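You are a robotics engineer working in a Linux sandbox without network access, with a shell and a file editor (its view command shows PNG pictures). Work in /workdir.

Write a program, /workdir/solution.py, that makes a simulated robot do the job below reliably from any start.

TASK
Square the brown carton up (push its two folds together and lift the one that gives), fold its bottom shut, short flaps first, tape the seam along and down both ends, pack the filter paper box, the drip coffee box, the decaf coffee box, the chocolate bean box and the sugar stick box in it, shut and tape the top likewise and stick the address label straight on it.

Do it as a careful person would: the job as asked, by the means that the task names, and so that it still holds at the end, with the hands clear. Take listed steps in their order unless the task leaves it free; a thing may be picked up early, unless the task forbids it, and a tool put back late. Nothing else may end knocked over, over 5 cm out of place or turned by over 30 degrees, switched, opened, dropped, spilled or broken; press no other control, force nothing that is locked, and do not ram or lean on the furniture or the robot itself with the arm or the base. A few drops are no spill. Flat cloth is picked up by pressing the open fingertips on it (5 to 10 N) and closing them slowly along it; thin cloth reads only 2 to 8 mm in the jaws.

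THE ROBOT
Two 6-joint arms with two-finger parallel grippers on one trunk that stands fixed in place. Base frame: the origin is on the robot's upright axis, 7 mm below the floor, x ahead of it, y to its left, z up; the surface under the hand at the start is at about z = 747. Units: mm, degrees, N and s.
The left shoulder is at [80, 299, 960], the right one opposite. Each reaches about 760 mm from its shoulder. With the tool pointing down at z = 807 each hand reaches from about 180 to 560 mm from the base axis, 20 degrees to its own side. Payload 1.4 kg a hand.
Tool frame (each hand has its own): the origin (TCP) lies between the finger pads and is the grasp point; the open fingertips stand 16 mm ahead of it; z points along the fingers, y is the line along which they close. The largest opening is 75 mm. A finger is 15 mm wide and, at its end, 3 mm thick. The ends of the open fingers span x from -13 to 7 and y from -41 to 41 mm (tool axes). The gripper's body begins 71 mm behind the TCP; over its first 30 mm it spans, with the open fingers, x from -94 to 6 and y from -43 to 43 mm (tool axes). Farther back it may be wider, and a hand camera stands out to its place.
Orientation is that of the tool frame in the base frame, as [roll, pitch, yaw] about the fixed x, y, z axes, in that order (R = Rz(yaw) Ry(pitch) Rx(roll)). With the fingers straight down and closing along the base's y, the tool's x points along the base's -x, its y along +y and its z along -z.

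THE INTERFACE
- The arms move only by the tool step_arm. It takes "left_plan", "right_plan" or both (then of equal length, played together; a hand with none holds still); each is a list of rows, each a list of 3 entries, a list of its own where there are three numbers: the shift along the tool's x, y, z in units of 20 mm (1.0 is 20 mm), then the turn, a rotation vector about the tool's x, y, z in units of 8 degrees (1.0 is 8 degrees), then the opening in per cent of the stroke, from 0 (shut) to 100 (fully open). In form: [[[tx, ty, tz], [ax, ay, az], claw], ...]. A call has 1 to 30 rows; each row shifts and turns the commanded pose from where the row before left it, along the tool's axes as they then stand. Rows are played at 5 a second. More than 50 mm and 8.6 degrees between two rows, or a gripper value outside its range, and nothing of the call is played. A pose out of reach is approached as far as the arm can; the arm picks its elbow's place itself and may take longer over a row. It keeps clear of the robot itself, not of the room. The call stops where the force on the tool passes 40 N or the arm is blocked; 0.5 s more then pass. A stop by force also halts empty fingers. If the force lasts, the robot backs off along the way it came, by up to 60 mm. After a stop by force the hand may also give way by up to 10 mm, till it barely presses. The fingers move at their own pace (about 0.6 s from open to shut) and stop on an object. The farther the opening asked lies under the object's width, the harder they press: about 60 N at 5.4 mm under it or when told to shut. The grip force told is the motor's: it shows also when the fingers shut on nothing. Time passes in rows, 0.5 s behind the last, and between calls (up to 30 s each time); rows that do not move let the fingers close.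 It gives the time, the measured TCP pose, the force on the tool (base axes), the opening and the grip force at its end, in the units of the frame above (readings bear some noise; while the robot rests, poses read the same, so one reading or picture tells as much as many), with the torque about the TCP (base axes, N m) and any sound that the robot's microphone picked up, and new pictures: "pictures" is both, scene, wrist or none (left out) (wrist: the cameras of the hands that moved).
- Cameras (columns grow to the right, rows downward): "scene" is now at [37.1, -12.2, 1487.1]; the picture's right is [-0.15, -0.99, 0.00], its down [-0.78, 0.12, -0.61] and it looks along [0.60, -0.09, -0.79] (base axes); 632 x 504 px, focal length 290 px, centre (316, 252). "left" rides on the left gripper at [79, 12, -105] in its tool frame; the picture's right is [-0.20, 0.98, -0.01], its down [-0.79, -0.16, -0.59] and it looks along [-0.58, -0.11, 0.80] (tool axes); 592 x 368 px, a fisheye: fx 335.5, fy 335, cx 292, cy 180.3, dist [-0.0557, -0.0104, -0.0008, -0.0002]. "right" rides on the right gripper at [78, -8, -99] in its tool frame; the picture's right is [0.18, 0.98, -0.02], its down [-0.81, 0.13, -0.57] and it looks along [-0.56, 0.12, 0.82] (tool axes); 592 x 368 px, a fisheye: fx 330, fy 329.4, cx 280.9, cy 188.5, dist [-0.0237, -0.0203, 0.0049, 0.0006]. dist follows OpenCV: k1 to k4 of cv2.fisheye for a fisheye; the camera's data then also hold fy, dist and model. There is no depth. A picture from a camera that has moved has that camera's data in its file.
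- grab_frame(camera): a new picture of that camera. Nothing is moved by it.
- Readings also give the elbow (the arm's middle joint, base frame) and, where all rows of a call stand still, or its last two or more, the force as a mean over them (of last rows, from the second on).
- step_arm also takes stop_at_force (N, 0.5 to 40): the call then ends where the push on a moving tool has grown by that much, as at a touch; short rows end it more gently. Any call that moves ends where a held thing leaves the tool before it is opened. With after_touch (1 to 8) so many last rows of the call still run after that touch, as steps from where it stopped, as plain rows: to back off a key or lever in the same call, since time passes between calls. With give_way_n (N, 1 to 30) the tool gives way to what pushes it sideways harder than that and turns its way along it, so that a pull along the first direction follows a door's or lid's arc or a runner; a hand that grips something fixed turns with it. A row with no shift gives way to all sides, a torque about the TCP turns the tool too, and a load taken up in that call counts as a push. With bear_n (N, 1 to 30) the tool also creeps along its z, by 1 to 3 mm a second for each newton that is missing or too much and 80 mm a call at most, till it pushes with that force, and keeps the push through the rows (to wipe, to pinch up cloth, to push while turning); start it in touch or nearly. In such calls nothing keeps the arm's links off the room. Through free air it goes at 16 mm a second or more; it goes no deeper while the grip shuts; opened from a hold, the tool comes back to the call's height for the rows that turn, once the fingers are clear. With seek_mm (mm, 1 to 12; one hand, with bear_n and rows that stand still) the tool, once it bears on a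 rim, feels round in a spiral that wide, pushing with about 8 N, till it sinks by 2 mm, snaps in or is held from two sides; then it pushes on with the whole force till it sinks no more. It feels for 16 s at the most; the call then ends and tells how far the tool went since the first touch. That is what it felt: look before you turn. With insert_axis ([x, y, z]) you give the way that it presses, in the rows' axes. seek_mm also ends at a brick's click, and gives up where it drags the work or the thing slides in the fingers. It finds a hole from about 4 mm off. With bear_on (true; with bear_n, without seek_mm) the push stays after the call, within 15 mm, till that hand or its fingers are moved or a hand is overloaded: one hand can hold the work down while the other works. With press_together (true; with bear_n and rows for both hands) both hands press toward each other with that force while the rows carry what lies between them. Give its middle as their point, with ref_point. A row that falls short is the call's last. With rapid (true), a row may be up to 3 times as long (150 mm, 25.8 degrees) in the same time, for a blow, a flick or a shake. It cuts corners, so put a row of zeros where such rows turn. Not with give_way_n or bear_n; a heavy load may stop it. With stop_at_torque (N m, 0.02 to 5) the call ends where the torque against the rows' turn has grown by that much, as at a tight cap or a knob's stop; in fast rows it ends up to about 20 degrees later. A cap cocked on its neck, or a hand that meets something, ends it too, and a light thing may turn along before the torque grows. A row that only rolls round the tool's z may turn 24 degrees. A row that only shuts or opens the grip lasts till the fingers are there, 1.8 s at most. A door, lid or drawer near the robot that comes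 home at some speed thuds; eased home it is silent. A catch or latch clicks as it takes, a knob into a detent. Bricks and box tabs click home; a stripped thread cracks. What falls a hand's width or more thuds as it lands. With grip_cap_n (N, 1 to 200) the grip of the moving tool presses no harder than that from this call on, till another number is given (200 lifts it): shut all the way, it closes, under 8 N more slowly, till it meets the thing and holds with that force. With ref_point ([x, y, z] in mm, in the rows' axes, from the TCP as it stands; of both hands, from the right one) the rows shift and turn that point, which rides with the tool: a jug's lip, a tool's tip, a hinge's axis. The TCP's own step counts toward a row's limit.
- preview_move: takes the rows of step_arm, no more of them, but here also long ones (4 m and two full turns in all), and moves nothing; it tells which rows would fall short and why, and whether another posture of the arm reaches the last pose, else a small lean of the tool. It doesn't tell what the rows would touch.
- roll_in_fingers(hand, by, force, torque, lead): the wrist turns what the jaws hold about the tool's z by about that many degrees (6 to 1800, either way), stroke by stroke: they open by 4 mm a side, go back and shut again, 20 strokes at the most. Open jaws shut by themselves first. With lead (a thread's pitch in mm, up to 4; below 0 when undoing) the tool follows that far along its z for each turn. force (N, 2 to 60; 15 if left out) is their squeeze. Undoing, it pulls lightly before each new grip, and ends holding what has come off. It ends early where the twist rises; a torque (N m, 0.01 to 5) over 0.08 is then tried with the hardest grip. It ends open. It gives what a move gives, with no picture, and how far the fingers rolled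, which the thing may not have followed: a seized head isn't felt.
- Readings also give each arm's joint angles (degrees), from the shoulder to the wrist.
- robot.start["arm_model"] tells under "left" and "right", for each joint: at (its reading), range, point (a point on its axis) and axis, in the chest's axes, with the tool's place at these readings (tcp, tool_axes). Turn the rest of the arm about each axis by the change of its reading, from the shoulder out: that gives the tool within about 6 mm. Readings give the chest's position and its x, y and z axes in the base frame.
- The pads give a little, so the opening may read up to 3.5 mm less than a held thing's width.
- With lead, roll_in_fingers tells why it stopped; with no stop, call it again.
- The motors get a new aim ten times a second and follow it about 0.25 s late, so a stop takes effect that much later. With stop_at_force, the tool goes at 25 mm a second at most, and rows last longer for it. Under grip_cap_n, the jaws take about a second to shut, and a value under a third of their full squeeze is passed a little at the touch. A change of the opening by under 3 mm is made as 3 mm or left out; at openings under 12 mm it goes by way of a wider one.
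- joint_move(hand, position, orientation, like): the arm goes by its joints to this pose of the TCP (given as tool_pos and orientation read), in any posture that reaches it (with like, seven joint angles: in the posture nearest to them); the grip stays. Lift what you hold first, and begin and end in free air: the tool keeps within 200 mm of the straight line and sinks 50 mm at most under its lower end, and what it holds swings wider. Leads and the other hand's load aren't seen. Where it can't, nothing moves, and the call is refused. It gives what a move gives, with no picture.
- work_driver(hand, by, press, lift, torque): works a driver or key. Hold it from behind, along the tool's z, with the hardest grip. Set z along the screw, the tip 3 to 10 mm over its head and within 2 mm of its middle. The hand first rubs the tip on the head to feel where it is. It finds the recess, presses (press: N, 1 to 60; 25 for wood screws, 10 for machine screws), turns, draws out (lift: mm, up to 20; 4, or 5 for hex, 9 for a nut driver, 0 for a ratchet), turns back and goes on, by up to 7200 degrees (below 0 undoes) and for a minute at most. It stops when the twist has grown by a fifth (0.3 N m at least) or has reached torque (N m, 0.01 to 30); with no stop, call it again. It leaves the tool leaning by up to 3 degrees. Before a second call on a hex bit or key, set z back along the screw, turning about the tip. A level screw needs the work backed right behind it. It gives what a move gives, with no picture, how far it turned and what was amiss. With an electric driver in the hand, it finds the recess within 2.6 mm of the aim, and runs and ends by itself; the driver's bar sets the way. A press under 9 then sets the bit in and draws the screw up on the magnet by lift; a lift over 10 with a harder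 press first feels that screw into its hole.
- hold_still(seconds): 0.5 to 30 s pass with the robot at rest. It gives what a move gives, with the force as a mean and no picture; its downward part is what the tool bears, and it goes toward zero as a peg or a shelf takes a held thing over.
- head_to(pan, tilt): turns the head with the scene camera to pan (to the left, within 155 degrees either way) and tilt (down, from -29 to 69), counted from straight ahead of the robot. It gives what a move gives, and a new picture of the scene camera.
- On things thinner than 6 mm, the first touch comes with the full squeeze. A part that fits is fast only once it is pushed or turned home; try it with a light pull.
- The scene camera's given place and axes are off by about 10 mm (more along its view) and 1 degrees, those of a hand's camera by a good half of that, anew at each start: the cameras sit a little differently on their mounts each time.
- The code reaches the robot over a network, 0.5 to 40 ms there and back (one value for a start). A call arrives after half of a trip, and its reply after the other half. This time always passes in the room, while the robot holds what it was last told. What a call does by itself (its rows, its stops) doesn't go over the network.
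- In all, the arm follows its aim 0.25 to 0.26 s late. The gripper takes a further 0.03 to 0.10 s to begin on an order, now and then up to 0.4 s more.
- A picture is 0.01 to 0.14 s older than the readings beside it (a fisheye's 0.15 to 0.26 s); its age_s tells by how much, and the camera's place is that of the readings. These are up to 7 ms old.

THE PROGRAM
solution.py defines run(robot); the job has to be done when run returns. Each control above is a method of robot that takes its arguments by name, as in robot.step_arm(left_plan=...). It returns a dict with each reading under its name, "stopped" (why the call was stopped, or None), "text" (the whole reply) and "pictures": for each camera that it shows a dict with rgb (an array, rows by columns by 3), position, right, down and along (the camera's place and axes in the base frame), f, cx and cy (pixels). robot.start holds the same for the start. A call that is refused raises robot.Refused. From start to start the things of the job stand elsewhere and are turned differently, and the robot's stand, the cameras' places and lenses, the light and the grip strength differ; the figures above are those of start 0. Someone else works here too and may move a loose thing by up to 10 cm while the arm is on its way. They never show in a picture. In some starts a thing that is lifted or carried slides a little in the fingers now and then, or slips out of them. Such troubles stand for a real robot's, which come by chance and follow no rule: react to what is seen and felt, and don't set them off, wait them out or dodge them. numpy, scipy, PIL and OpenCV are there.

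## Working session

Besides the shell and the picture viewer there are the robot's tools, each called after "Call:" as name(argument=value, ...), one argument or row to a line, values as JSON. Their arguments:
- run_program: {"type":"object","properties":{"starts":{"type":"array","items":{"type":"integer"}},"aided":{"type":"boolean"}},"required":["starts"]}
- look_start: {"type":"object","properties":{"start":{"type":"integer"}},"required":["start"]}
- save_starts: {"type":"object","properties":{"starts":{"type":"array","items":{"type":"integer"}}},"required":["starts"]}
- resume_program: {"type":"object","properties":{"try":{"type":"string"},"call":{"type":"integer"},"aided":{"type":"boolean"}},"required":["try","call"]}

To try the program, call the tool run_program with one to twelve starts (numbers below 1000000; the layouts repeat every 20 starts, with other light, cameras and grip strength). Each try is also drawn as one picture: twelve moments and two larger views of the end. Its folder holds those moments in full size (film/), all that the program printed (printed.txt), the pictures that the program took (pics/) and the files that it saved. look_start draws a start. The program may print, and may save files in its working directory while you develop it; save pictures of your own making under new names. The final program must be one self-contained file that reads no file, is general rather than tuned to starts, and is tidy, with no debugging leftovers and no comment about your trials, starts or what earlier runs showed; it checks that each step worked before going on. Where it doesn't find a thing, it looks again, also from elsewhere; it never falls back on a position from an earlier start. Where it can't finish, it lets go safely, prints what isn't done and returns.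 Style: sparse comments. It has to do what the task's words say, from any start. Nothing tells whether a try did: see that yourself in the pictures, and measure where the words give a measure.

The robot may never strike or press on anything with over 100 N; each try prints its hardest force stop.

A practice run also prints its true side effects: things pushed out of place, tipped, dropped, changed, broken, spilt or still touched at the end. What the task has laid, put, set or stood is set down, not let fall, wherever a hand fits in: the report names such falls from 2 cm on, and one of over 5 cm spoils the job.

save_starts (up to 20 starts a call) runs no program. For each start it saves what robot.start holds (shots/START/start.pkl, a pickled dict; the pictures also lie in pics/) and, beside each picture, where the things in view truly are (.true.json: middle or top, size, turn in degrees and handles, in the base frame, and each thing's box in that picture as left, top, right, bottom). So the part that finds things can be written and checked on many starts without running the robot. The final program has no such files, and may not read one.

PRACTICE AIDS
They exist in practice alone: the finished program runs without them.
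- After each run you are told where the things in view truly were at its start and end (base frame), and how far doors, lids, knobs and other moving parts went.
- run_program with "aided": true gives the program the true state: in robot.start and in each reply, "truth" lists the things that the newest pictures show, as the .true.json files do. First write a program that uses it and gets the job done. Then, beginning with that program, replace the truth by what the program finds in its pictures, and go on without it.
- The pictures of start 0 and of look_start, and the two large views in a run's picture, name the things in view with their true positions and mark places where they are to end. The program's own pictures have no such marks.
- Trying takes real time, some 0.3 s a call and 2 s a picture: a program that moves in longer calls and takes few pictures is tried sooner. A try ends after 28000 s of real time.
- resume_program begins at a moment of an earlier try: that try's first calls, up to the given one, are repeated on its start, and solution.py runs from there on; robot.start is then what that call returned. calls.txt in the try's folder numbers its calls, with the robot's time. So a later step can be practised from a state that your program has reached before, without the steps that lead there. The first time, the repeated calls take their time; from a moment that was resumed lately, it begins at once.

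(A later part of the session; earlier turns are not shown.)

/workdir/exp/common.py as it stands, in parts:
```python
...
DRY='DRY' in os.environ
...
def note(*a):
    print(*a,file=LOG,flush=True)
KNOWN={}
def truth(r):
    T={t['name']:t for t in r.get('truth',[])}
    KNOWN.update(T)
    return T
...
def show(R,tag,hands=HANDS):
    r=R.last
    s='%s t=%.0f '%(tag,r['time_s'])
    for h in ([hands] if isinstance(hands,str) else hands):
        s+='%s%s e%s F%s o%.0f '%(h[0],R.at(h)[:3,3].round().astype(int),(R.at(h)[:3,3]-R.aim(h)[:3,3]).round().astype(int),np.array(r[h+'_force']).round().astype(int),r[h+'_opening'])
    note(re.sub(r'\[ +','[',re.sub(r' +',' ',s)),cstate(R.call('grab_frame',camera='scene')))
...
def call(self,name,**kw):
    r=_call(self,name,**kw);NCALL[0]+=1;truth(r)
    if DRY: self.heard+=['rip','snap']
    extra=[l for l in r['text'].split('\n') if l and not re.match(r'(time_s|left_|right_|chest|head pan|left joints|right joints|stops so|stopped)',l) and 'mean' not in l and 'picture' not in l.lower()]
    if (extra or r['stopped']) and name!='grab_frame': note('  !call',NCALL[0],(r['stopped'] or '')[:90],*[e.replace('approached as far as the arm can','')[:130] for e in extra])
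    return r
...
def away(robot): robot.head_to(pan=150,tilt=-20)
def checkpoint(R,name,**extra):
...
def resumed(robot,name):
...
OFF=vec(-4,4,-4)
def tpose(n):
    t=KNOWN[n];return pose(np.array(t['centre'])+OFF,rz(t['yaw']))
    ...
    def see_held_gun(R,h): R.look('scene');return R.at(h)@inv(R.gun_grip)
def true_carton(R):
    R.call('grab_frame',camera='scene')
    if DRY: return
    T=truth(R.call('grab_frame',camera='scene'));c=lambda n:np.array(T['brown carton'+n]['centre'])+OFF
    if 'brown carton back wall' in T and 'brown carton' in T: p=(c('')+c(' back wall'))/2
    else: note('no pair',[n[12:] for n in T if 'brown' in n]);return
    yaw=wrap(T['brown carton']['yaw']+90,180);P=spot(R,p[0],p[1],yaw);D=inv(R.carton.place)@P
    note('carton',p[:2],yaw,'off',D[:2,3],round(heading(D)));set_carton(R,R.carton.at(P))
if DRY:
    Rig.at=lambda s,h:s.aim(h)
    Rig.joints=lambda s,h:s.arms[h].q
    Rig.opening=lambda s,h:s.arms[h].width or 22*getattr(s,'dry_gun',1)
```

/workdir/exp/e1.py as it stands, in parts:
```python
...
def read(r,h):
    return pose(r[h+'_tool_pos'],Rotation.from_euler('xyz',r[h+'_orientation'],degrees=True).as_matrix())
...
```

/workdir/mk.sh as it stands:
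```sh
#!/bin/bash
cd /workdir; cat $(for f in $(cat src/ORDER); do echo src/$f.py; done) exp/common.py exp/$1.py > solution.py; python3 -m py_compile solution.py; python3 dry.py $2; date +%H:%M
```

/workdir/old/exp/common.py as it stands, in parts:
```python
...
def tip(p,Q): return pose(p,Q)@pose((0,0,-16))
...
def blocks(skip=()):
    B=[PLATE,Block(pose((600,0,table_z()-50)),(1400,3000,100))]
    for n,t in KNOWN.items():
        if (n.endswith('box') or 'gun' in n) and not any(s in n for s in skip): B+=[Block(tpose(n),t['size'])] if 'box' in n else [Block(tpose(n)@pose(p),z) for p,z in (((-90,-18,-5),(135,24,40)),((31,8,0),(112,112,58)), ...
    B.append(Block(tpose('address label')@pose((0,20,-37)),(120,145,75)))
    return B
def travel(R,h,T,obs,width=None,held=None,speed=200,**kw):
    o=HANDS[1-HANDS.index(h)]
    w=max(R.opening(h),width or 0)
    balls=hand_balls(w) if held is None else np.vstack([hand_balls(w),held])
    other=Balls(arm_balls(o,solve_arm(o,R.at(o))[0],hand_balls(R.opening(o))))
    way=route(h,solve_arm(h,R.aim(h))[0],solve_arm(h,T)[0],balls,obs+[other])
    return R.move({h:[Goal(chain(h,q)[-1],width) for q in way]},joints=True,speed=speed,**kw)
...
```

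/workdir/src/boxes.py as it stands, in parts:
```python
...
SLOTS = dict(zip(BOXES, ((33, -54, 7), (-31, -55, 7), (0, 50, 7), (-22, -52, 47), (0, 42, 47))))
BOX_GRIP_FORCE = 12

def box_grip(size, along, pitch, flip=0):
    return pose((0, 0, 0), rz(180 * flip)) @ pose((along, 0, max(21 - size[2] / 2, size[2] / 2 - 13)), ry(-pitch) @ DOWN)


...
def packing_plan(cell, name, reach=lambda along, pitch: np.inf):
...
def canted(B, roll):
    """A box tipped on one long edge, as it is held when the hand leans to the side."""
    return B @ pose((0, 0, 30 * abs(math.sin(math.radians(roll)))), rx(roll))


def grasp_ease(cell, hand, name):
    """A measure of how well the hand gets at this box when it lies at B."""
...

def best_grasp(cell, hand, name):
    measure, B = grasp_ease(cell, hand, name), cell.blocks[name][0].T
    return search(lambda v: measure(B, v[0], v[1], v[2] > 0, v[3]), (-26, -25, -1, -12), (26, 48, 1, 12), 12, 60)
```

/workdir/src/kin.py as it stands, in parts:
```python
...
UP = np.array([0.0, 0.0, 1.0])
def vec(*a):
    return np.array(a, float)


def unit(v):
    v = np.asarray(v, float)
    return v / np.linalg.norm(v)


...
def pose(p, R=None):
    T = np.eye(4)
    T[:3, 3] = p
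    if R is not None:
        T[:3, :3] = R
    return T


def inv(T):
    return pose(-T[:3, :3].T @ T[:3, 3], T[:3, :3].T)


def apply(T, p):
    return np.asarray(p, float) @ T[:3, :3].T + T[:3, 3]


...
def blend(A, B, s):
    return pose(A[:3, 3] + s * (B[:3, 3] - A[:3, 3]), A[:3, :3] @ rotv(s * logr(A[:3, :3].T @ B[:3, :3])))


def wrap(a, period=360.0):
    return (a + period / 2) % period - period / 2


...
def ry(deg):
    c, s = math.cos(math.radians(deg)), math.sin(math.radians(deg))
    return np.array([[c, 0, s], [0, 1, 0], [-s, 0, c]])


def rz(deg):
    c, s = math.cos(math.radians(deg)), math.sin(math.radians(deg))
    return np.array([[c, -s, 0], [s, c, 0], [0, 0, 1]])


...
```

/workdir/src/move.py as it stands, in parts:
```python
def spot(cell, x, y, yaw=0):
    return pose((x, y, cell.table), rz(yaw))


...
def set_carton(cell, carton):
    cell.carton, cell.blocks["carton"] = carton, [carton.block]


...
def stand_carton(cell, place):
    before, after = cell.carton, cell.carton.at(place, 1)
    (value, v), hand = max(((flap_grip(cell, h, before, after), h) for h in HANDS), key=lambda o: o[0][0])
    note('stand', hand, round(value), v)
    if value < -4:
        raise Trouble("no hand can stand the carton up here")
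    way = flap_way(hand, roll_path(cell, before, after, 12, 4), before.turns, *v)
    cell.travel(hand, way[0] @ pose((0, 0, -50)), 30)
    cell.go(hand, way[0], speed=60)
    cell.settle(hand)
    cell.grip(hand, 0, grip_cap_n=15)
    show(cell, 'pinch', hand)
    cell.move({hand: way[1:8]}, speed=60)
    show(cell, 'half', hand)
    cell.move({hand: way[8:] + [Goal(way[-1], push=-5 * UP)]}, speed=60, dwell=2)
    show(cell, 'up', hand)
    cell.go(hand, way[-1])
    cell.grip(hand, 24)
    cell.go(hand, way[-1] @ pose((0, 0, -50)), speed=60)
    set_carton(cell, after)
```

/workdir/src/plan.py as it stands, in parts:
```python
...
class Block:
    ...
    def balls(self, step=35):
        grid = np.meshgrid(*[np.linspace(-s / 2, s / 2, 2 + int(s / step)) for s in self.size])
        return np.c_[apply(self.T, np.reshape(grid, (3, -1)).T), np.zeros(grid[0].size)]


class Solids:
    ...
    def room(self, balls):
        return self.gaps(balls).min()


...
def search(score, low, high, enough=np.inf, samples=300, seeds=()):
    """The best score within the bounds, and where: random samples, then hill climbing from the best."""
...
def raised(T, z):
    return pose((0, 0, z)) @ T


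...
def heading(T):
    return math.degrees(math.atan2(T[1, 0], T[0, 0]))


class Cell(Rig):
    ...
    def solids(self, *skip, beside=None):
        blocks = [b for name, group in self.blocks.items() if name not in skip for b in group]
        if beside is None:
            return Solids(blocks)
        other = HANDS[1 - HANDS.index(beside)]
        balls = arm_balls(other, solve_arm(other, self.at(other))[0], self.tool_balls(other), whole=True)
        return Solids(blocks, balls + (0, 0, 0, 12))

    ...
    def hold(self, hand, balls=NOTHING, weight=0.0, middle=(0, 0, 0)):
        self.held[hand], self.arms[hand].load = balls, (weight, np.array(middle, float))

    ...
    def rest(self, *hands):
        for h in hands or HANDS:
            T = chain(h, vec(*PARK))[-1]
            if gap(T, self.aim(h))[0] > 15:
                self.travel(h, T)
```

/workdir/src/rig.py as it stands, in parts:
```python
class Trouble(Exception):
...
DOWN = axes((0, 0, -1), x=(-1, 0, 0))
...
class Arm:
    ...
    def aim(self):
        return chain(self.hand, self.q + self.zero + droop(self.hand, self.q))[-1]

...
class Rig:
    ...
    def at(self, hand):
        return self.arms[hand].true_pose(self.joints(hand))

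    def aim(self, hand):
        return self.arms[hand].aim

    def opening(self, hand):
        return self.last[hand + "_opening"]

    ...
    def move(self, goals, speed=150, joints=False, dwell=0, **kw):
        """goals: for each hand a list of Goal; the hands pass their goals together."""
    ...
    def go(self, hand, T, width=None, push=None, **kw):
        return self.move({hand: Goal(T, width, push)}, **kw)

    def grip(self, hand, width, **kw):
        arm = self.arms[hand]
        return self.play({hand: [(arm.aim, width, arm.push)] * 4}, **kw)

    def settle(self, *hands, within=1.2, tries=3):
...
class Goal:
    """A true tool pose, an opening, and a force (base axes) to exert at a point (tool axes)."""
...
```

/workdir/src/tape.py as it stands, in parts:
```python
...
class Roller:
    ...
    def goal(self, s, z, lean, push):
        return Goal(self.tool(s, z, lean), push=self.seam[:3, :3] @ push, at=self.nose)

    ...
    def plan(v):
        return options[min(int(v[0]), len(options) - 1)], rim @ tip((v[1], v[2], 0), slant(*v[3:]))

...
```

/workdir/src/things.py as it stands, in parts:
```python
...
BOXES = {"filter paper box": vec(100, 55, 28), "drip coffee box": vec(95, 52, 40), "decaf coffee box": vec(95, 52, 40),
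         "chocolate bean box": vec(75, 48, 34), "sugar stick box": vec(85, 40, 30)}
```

```bash
cd /workdir && python3 - <<'E'
s=open('exp/common.py').read()
a=s.index('def true_carton');b=s.index('if DRY:\n    Rig.at')
s=s[:a]+'''def true_carton(R):
    T=truth(R.call('grab_frame',camera='scene'));c=lambda n:np.array(T['brown carton'+n]['centre'])+OFF
    if DRY: return
    yaw=wrap(T['brown carton']['yaw']+90,180)
    p=(c('')+c(' back wall'))/2 if 'brown carton back wall' in T else c('')-rz(yaw)@ry(90*R.carton.turns+90)@vec(77,3,0)
    P=spot(R,p[0],p[1],yaw);D=inv(R.carton.place)@P
    note('carton',p[:2],yaw,'off',D[:2,3],round(heading(D)),'tilt',T['brown carton']['tilt']);set_carton(R,R.carton.at(P))
if 'see_carton' not in globals(): see_carton=true_carton
if 'see_box' not in globals():
    def see_box(R,name):
        if not DRY:
            if name not in truth(R.call('grab_frame',camera='scene')) and name not in truth(R.call('grab_frame',camera='left')): note('unseen',name)
            R.blocks[name]=[Block(tpose(name),BOXES[name])]
        return R.blocks[name][0].T
def bstate(R,name,F):
    R.call('grab_frame',camera='left');t=KNOWN[name];D=inv(F)@tpose(name);note('   ',name[:5],D[:3,3].round(),round(wrap(heading(D),180)),'tilt',t['tilt'])
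'''+s[b:]
s=s.replace("or 22*getattr(s,'dry_gun',1)","or getattr(s,'dry_width',22)")
open('exp/common.py','w').write(s)

s=open('src/move.py').read()
s=s.replace('''    cell.grip(hand, 0, grip_cap_n=15)
    show(cell, 'pinch', hand)
    cell.move({hand: way[1:8]}, speed=60)
    show(cell, 'half', hand)
    cell.move({hand: way[8:] + [Goal(way[-1], push=-5 * UP)]}, speed=60, dwell=2)
''','''    cell.grip(hand, 0, grip_cap_n=15)
    cell.move({hand: way[1:11]}, speed=60)
    cell.move({hand: way[11:] + [Goal(way[-1], push=-5 * UP)]}, speed=40, dwell=2, grip_cap_n=6)
''')
open('src/move.py','w').write(s)
s=open('src/rig.py').read()
s=s.replace("arm.push)] * 4}, **kw)","arm.push)] * (8 if kw else 4)}, **kw)")
open('src/rig.py','w').write(s)

s=open('src/boxes.py').read()
a=s.index('def best_grasp')
s=s[:a]+'''GRASPS = (-26, -25, -1, -12), (26, 48, 1, 12)


def take_box(cell, hand, name, along, pitch, flip, roll):
    size = BOXES[name]
    grip = box_grip(size, along, pitch, flip)
    T = canted(cell.blocks[name][0].T, roll) @ grip
    cell.travel(hand, raised(T, 50), size[1] + 20)
    cell.settle(hand)
    cell.go(hand, T, speed=50)
    cell.dry_width = size[1]
    cell.grip(hand, 0, grip_cap_n=BOX_GRIP_FORCE)
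    show(cell, 'grip', hand)
    if abs(cell.opening(hand) - size[1]) > 5:
        let_go(cell, hand, size[1] + 20)
        raise Trouble("the %s hand missed the %s" % (hand, name))
    del cell.blocks[name]
    cell.hold(hand, Block(inv(grip), size).balls(), BOX_WEIGHT, inv(grip)[:3, 3])
    cell.go(hand, raised(T, 50), speed=60)
    show(cell, 'lift', hand); bstate(cell, name, cell.at(hand) @ inv(grip))
    return grip


def let_go(cell, hand, width):
    cell.hold(hand)
    cell.grip(hand, width)
    cell.go(hand, raised(cell.aim(hand), 50), speed=80)


def shift_box(cell, name, hands, fit):
    """Sets a box down elsewhere, at the place B where fit(B) is best."""
    B, plans = cell.blocks[name][0].T, []

    def place(v):
        return raised(spot(cell, *v[5:]), BOXES[name][2] / 2)

    for hand in hands:
        measure = grasp_ease(cell, hand, name)

        def score(v):
            value = measure(B, *v[:4])
            return value if value < -100 else min(value + 6, measure(place(v), *v[:3], v[4]), fit(place(v)))

        first = search(lambda v: measure(B, *v), *GRASPS, 15, 80)[1]
        seeds = [np.r_[first, 0, x, y, yaw] for x in (280, 360, 440) for y in (280, 360, 440) for yaw in range(-180, 180, 45)]
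        plans.append(search(score, GRASPS[0] + (-8, 200, -100, -200), GRASPS[1] + (8, 660, 600, 200), 14, 100, seeds) + (hand,))
    value, v, hand = max(plans, key=lambda plan: plan[0])
    note('shift', name, hand, round(value), v.round())
    if value < 3:
        return False
    grip = take_box(cell, hand, name, *v[:4])
    T = canted(place(v), v[4]) @ grip
    cell.travel(hand, raised(T, 50), speed=150)
    cell.go(hand, T, speed=40, dwell=1)
    let_go(cell, hand, BOXES[name][1] + 18)
    cell.blocks[name] = [Block(place(v), BOXES[name])]
    bstate(cell, name, place(v))
    return True


def drag_box(cell, hand, name, goal, R):
    B, top = cell.blocks[name][0].T, BOXES[name][2] / 2
    grip = inv(B) @ tip(apply(B, (0, 0, top + 4)), R)
    cell.travel(hand, raised(B @ grip, 25), 36)
    cell.settle(hand)
    way = [blend(B, goal, s) @ grip for s in np.linspace(0, 1, 6)]
    pull = 1.5 * unit(goal[:3, 3] - B[:3, 3])
    cell.move({hand: [way[0]] + [Goal(T, push=pull - 5 * UP) for T in way]}, speed=40, dwell=1)
    show(cell, 'drag', hand)
    cell.move({hand: [way[-1], raised(way[-1], 30)]}, speed=40)
    cell.blocks[name] = [Block(goal, BOXES[name])]
    bstate(cell, name, goal)


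def pack_box(cell, name):
    best, grasp, way, _ = packing_plan(cell, name)
    for attempt in range(3):
        B, measure = see_box(cell, name), grasp_ease(cell, "left", name)

        def options(B):
            return [(measure(B, *grasp, flip, roll), flip, roll) for flip in (-1, 1) for roll in (0, -9, 9)]

        value, flip, roll = max(options(B))
        note('pack', name, round(best), grasp, round(value))
        if value > 3:
            break
        shift_box(cell, name, ["left"], lambda B: min(measure(B, *grasp, 0, 0), cell.solids(name, "table").room(Block(B, BOXES[name]).balls())))
    grip = take_box(cell, "left", name, *grasp, flip, roll)
    cell.travel("left", way[0] @ grip, speed=150)
    cell.settle("left")
    cell.move({"left": [B @ grip for B in way[1:]]}, speed=50, dwell=1)
    show(cell, 'in', 'left')
    cell.hold("left")
    cell.grip("left", BOXES[name][1] + 7)
    cell.move({"left": [B @ grip for B in way[-2::-1]]}, speed=70)
    cell.packed.append(name)
    see_carton(cell)
    bstate(cell, name, cell.carton.place)
'''
s=s.replace("rz(180 * flip))","rz(180 * (flip > 0)))").replace("BOX_GRIP_FORCE = 12","BOX_GRIP_FORCE, BOX_WEIGHT = 12, 0.7")
open('src/boxes.py','w').write(s)
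E
cat > exp/e38.py <<'E'
def run(robot):
    R,x=resumed(robot,'h5');R.rest();true_carton(R);R.packed=[]
    if DRY: R.blocks['drip coffee box']=[Block(tpose('drip coffee box'),BOXES['drip coffee box'])]
    for n in BOXES: see_box(R,n)
    stand_carton(R,spot(R,415,60,0));true_carton(R)
    checkpoint(R,'p0')
    B=see_box(R,'decaf coffee box')
    drag_box(R,'left','decaf coffee box',pose(B[:3,3]+(-80,40,0),B[:3,:3]@rz(-35)),ry(-50)@DOWN)
    for n in BOXES: pack_box(R,n)
    checkpoint(R,'p1')
    away(robot)
E
time ./mk.sh e38;  grep -e pack -e shift /tmp/dry_start0/log.txt
```

```text
stand left 10 [19.9 76.  14.3]
CK p0 dry_start0 call 207
    decaf [ 13. -88.   0.] 35 tilt 0
pack filter paper box 7 [14.  39.9] 6
    filte [ -0.   8. -54.] 0 tilt 0
    filte [ -0.   8. -54.] 0 tilt 0
  File "/workdir/solution.py", line 1333, in pack_box
    cell.travel("left", way[0] @ grip, speed=150)
    ~~~~~~~~~~~^^^^^^^^^^^^^^^^^^^^^^^^^^^^^^^^^^
  File "/workdir/solution.py", line 766, in travel
    self.arms[hand].motor_angles(T)
    ~~~~~~~~~~~~~~~~~~~~~~~~~~~~^^^
  File "/workdir/solution.py", line 233, in motor_angles
    raise Trouble("the %s hand cannot reach %s" % (self.hand, T[:3, 3].round()))
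<run_path>.Trouble: the left hand cannot reach [414.  25. 969.]

03:44
pack filter paper box 7 [14.  39.9] 6
real	0m7.148s
user	0m7.296s
sys	0m0.051s
```

```bash
cd /workdir && python3 - <<'E'
s=open('src/boxes.py').read()
s=s.replace('''    grip = take_box(cell, "left", name, *grasp, flip, roll)
''','''    take_box(cell, "left", name, *grasp, flip, roll)
    grip = box_grip(BOXES[name], *grasp)
''')
open('src/boxes.py','w').write(s)
E
time ./mk.sh e38 | tail -8;  grep -e pack -e shift /tmp/dry_start0/log.txt
```

```text
    choco [ 20. 242.  17.] -2 tilt 0
pack sugar stick box 11 [  7.9 -14.2] 93
    sugar [  0.  -0. -50.] 0 tilt 0
    sugar [-95. 304.  15.] 8 tilt 0
CK p1 dry_start0 call 307
CK p1 dry_start0 call 307
dry ok
03:44
pack filter paper box 7 [14.  39.9] 6
pack drip coffee box 6 [23.8 47.3] -15
shift drip coffee box left 18 [  3.  17.  -1.   1.   0. 440. 440. -45.]
pack drip coffee box 6 [23.8 47.3] 26
pack decaf coffee box 0 [26.  -9.7] -112
shift decaf coffee box left 55 [ 16.  16.  -0.  -2.   0. 440. 440.  90.]
pack decaf coffee box 0 [26.  -9.7] 79
pack chocolate bean box 14 [15.6 44.5] 16
pack sugar stick box 11 [  7.9 -14.2] 93
real	0m12.514s
user	0m12.628s
sys	0m0.083s
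```

Call:
resume_program(
  try="056_start0",
  call=193,
  aided=true,
)

```text
start 0: the program ran to its end; ended at 684 s after 169 calls; force stops 0; side effects: none; picture: runs/058_start0/film.png
truly, at the start (base frame, mm): brown carton middle [436.0, 54.0, 748.0], turned -94.0 degrees; filter paper box middle [618.0, 102.0, 761.0], turned 123.0 degrees; brown carton inside top [392.0, 57.0, 825.0], turned -94.0 degrees; drip coffee box middle [556.0, 224.0, 767.0], turned -10.0 degrees; decaf coffee box middle [620.0, 367.0, 767.0], turned 90.0 degrees; chocolate bean box middle [439.0, 298.0, 764.0], turned 178.0 degrees; sugar stick box middle [324.0, 360.0, 762.0], turned 8.0 degrees; address label middle [374.0, -428.0, 822.0], turned -94.0 degrees; brown carton back bottom flap middle [338.0, -90.0, 758.0], turned to 0.0 degrees (shut 90.0, open 0.0); brown carton front bottom flap middle [348.0, 60.0, 748.0], turned to 0.0 degrees (shut 90.0, open 0.0); brown carton back wall middle [427.0, -95.0, 758.0], turned to 178.0 degrees (shut 90.0, open 0.0); brown carton left bottom flap middle [354.0, 95.0, 755.0], turned to 0.0 degrees (shut 90.0, open 0.0); brown carton left wall middle [439.0, 89.0, 755.0], turned to 2.0 degrees (shut 90.0, open 0.0); brown carton back top flap middle [516.0, -101.0, 758.0], turned to 0.0 degrees (shut 90.0, open 0.0); brown carton front top flap middle [525.0, 49.0, 748.0], turned to 0.0 degrees (shut 90.0, open 0.0); brown carton left top flap middle [523.0, 84.0, 755.0], turned to 0.0 degrees (shut 90.0, open 0.0)
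truly, at the end (base frame, mm): brown carton middle [539.0, 49.0, 799.0], turned -93.0 degrees; filter paper box middle [499.0, 4.0, 769.0], turned -95.0 degrees; drip coffee box middle [431.0, 6.0, 774.0], turned -93.0 degrees; decaf coffee box middle [474.0, 107.0, 786.0], turned 84.0 degrees; chocolate bean box middle [440.0, 1.0, 811.0], turned 86.0 degrees; sugar stick box middle [474.0, 98.0, 825.0], turned -94.0 degrees; address label middle [374.0, -428.0, 822.0], turned -94.0 degrees; brown carton front top flap middle [539.0, 49.0, 888.0], turned to 0.4 degrees (shut 90.0, open 0.0); brown carton left top flap middle [468.0, 163.0, 884.0], turned to -1.5 degrees (shut 90.0, open 0.0); brown carton back top flap middle [386.0, 52.0, 888.0], turned to 1.2 degrees (shut 90.0, open 0.0); brown carton right top flap middle [455.0, -62.0, 884.0], turned to -1.4 degrees (shut 90.0, open 0.0); brown carton left wall middle [468.0, 162.0, 799.0], turned to 87.4 degrees (shut 90.0, open 0.0); brown carton back wall middle [385.0, 52.0, 799.0], turned to 92.6 degrees (shut 90.0, open 0.0); label feeder middle [407.0, -430.0, 784.0], turned -94.0 degrees; brown carton left bottom flap middle [468.0, 124.0, 752.0], turned to 89.9 degrees (shut 90.0, open 0.0); brown carton right wall middle [455.0, -61.0, 799.0], turned to 87.4 degrees (shut 90.0, open 0.0)
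truly, parts that move: brown carton back bottom flap turns from 90 (shut) to 0 (open) degrees: 0 at the start, 0 to 90.4 on the way, 90.2 at the end; brown carton front bottom flap turns from 90 (shut) to 0 (open) degrees: 0 at the start, 0 to 90.4 on the way, 90.2 at the end; brown carton back wall turns from 90 (shut) to 0 (open) degrees: 178 at the start, 92.6 to 178 on the way, 92.6 at the end; brown carton left bottom flap turns from 90 (shut) to 0 (open) degrees: 0 at the start, 0 to 93.6 on the way, 89.9 at the end; brown carton left wall turns from 90 (shut) to 0 (open) degrees: 2 at the start, 2 to 87.4 on the way, 87.4 at the end; brown carton back top flap turns from 90 (shut) to 0 (open) degrees: 0 at the start, 0 to 1.3 on the way, 1.2 at the end; brown carton front top flap turns from 90 (shut) to 0 (open) degrees: 0 at the start, 0 to 1.5 on the way, 0.4 at the end; brown carton left top flap turns from 90 (shut) to 0 (open) degrees: 0 at the start, -1.5 to 1.1 on the way, -1.5 at the end
```

```bash
cd /workdir && ./L 1 110
```

```text
runs/058_start0
carton [494.3  59. ] 5.0 off [ 0.8 -0.1] 0 tilt 180
stand left 10 [21.9 76.5 14.2]
up t=457 l[440 172 914] e[4 0 9] F[1 1 8] o3  C[521  52 825] y-93 t100 bbf=90 bw=93 fbf=90 lbf=91 
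carton [454.  56.] -3.0 off [39. -4.] -3 tilt 90
CK p0 058_start0 call 215
drag t=473 l[497 418 769] e[-29 0 -29] F[-2 -1 1] o36  C[535  51 799] y-93 t90 fbf=90 lbf=91 
    decaf [ 13. -88.   0.] 35 tilt 0
pack filter paper box 7 [13.3 39.6] 1
shift filter paper box left 15 [  8.  33.   0.  -5.   2. 251. 446. -45.]
grip t=488 l[620 97 762] e[-2 1 -5] F[0 0 0] o56  C[535  51 799] y-93 t90 bbf=90 fbf=90 lbf=91 rbf=90 
lift t=489 l[621 99 811] e[-2 2 -6] F[-1 0 -2] o56  C[535  51 799] y-93 t90 bbf=90 fbf=90 lbf=91 rbf=90 
    filte [-0. -2. -0.] 1 tilt 0
    filte [16.  4.  0.] 2 tilt 0
pack filter paper box 7 [13.3 39.6] 22
grip t=513 l[271 427 761] e[-4 -2 -3] F[0 0 2] o54  C[535  51 799] y-93 t90 bbf=90 bw=93 lbf=91 
lift t=514 l[275 429 815] e[0 0 1] F[0 1 -2] o54  C[535  51 799] y-93 t90 bw=93 lbf=91 
    filte [0. 3. 1.] -1 tilt 1
in t=530 l[480 -13 778] e[-2 0 -1] F[0 0 1] o54  C[536  49 799] y-93 t90 bbf=90 bw=93 fbf=90 lbf=91 rbf=90 
carton [457.5  54. ] -3.0 off [ 3.6 -1.8] 0 tilt 90
    filte [ 37. -45.  21.] 87 tilt 0
pack drip coffee box 6 [20.6 44.3] -8
shift drip coffee box left 18 [ 19.  21.  -0.  -8.   0. 440. 440. -45.]
grip t=547 l[570 251 769] e[-4 -1 -5] F[-1 0 2] o54  C[538  49 799] y-93 t90 bbf=90 bw=93 fbf=90 lbf=90 
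lift t=549 l[573 251 818] e[-2 -1 -6] F[0 1 -2] o53  C[538  49 799] y-93 t90 bbf=90 bw=93 fbf=90 lbf=90 
    drip  [ 2. -0. -3.] 1 tilt 4
    drip  [4. 4. 0.] -1 tilt 0
pack drip coffee box 6 [20.6 44.3] 25
grip t=566 l[456 424 765] e[-4 -1 -5] F[-1 -2 0] o51  C[538  49 799] y-93 t90 fbf=90 lbf=90 
lift t=567 l[458 424 818] e[-1 -1 -2] F[0 0 -1] o51  C[538  49 799] y-93 t90 fbf=90 lbf=90 
    drip  [0. 2. 4.] -1 tilt 0
in t=582 l[421 -21 781] e[-3 -1 -1] F[0 0 0] o51  C[539  48 799] y-93 t90 bbf=90 bw=93 fbf=90 lbf=90 rbf=90 
carton [458.   52.5] -3.0 off [ 0.6 -1.5] 0 tilt 90
    drip  [-30. -48.  27.] -90 tilt 0
pack decaf coffee box 1 [ 24.4 -10.6] 3
grip t=598 l[612 343 768] e[-3 -4 -6] F[-1 0 1] o55  C[539  47 799] y-93 t90 bbf=90 fbf=90 lbf=90 
lift t=600 l[616 343 824] e[1 -4 0] F[4 -1 -1] o53  C[539  47 799] y-93 t90 bbf=90 fbf=90 lbf=90 
    decaf [  4.  -4. -10.] -4 tilt 12
in t=613 l[455 81 797] e[-4 3 17] F[0 0 5] o52  C[539  50 799] y-94 t90 bbf=90 bw=93 fbf=90 lbf=90 rbf=90 
carton [458.   54.5] -3.0 off [-0.1  2. ] 0 tilt 90
    decaf [ 9. 56. 39.] 85 tilt 16
pack chocolate bean box 14 [18.5 48. ] 13
grip t=630 l[450 300 764] e[-3 -1 -4] F[1 0 1] o51  C[539  49 799] y-93 t90 bbf=90 bw=93 fbf=90 lbf=90 
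lift t=631 l[452 301 818] e[-1 0 -1] F[2 0 -2] o49  C[539  49 799] y-93 t90 bbf=90 bw=93 fbf=90 lbf=90 
    choco [ -2.   2. -15.] -5 tilt 10
in t=645 l[435 -18 822] e[2 -3 7] F[0 0 3] o48  C[539  49 799] y-93 t90 bbf=90 bw=93 fbf=90 lbf=90 rbf=90 
carton [458.   54.5] -3.0 off [0. 0.] 0 tilt 90
    choco [-19. -51.  64.] 89 tilt 0
pack sugar stick box 11 [  7.8 -14.1] 93
grip t=663 l[323 364 761] e[-5 -1 -3] F[1 0 0] o39  C[539  49 799] y-93 t90 bbf=90 bw=93 lbf=90 
lift t=665 l[328 365 813] e[0 0 -1] F[0 -1 -2] o39  C[539  49 799] y-93 t90 bbf=90 bw=93 lbf=90 
    sugar [ 3. -4.  1.] -1 tilt 1
in t=677 l[462 88 824] e[2 0 13] F[1 -1 7] o39  C[539  49 799] y-93 t90 bbf=90 bw=93 fbf=90 lbf=90 rbf=90 
carton [458.   54.5] -3.0 off [0. 0.] 0 tilt 90
    sugar [ 9. 48. 78.] 89 tilt 15
CK p1 058_start0 call 361
```

```bash
cd /workdir && wc -l src/* exp/common.py dev.py && cat mk.sh L
```

```text
    1 src/ORDER
  157 src/boxes.py
  190 src/calib.py
   40 src/cam.py
  134 src/kin.py
  170 src/move.py
  191 src/plan.py
  220 src/rig.py
  180 src/tape.py
   61 src/things.py
   98 exp/common.py
   65 dev.py
 1507 total
#!/bin/bash
cd /workdir; cat $(for f in $(cat src/ORDER); do echo src/$f.py; done) exp/common.py exp/$1.py > solution.py; python3 -m py_compile solution.py; python3 dry.py $2; date +%H:%M
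#!/bin/bash
cd /workdir; for D in $(ls -d runs/* | tail -${1:-1}); do echo $D; cut -c1-${2:-260} $D/log.txt; done
```

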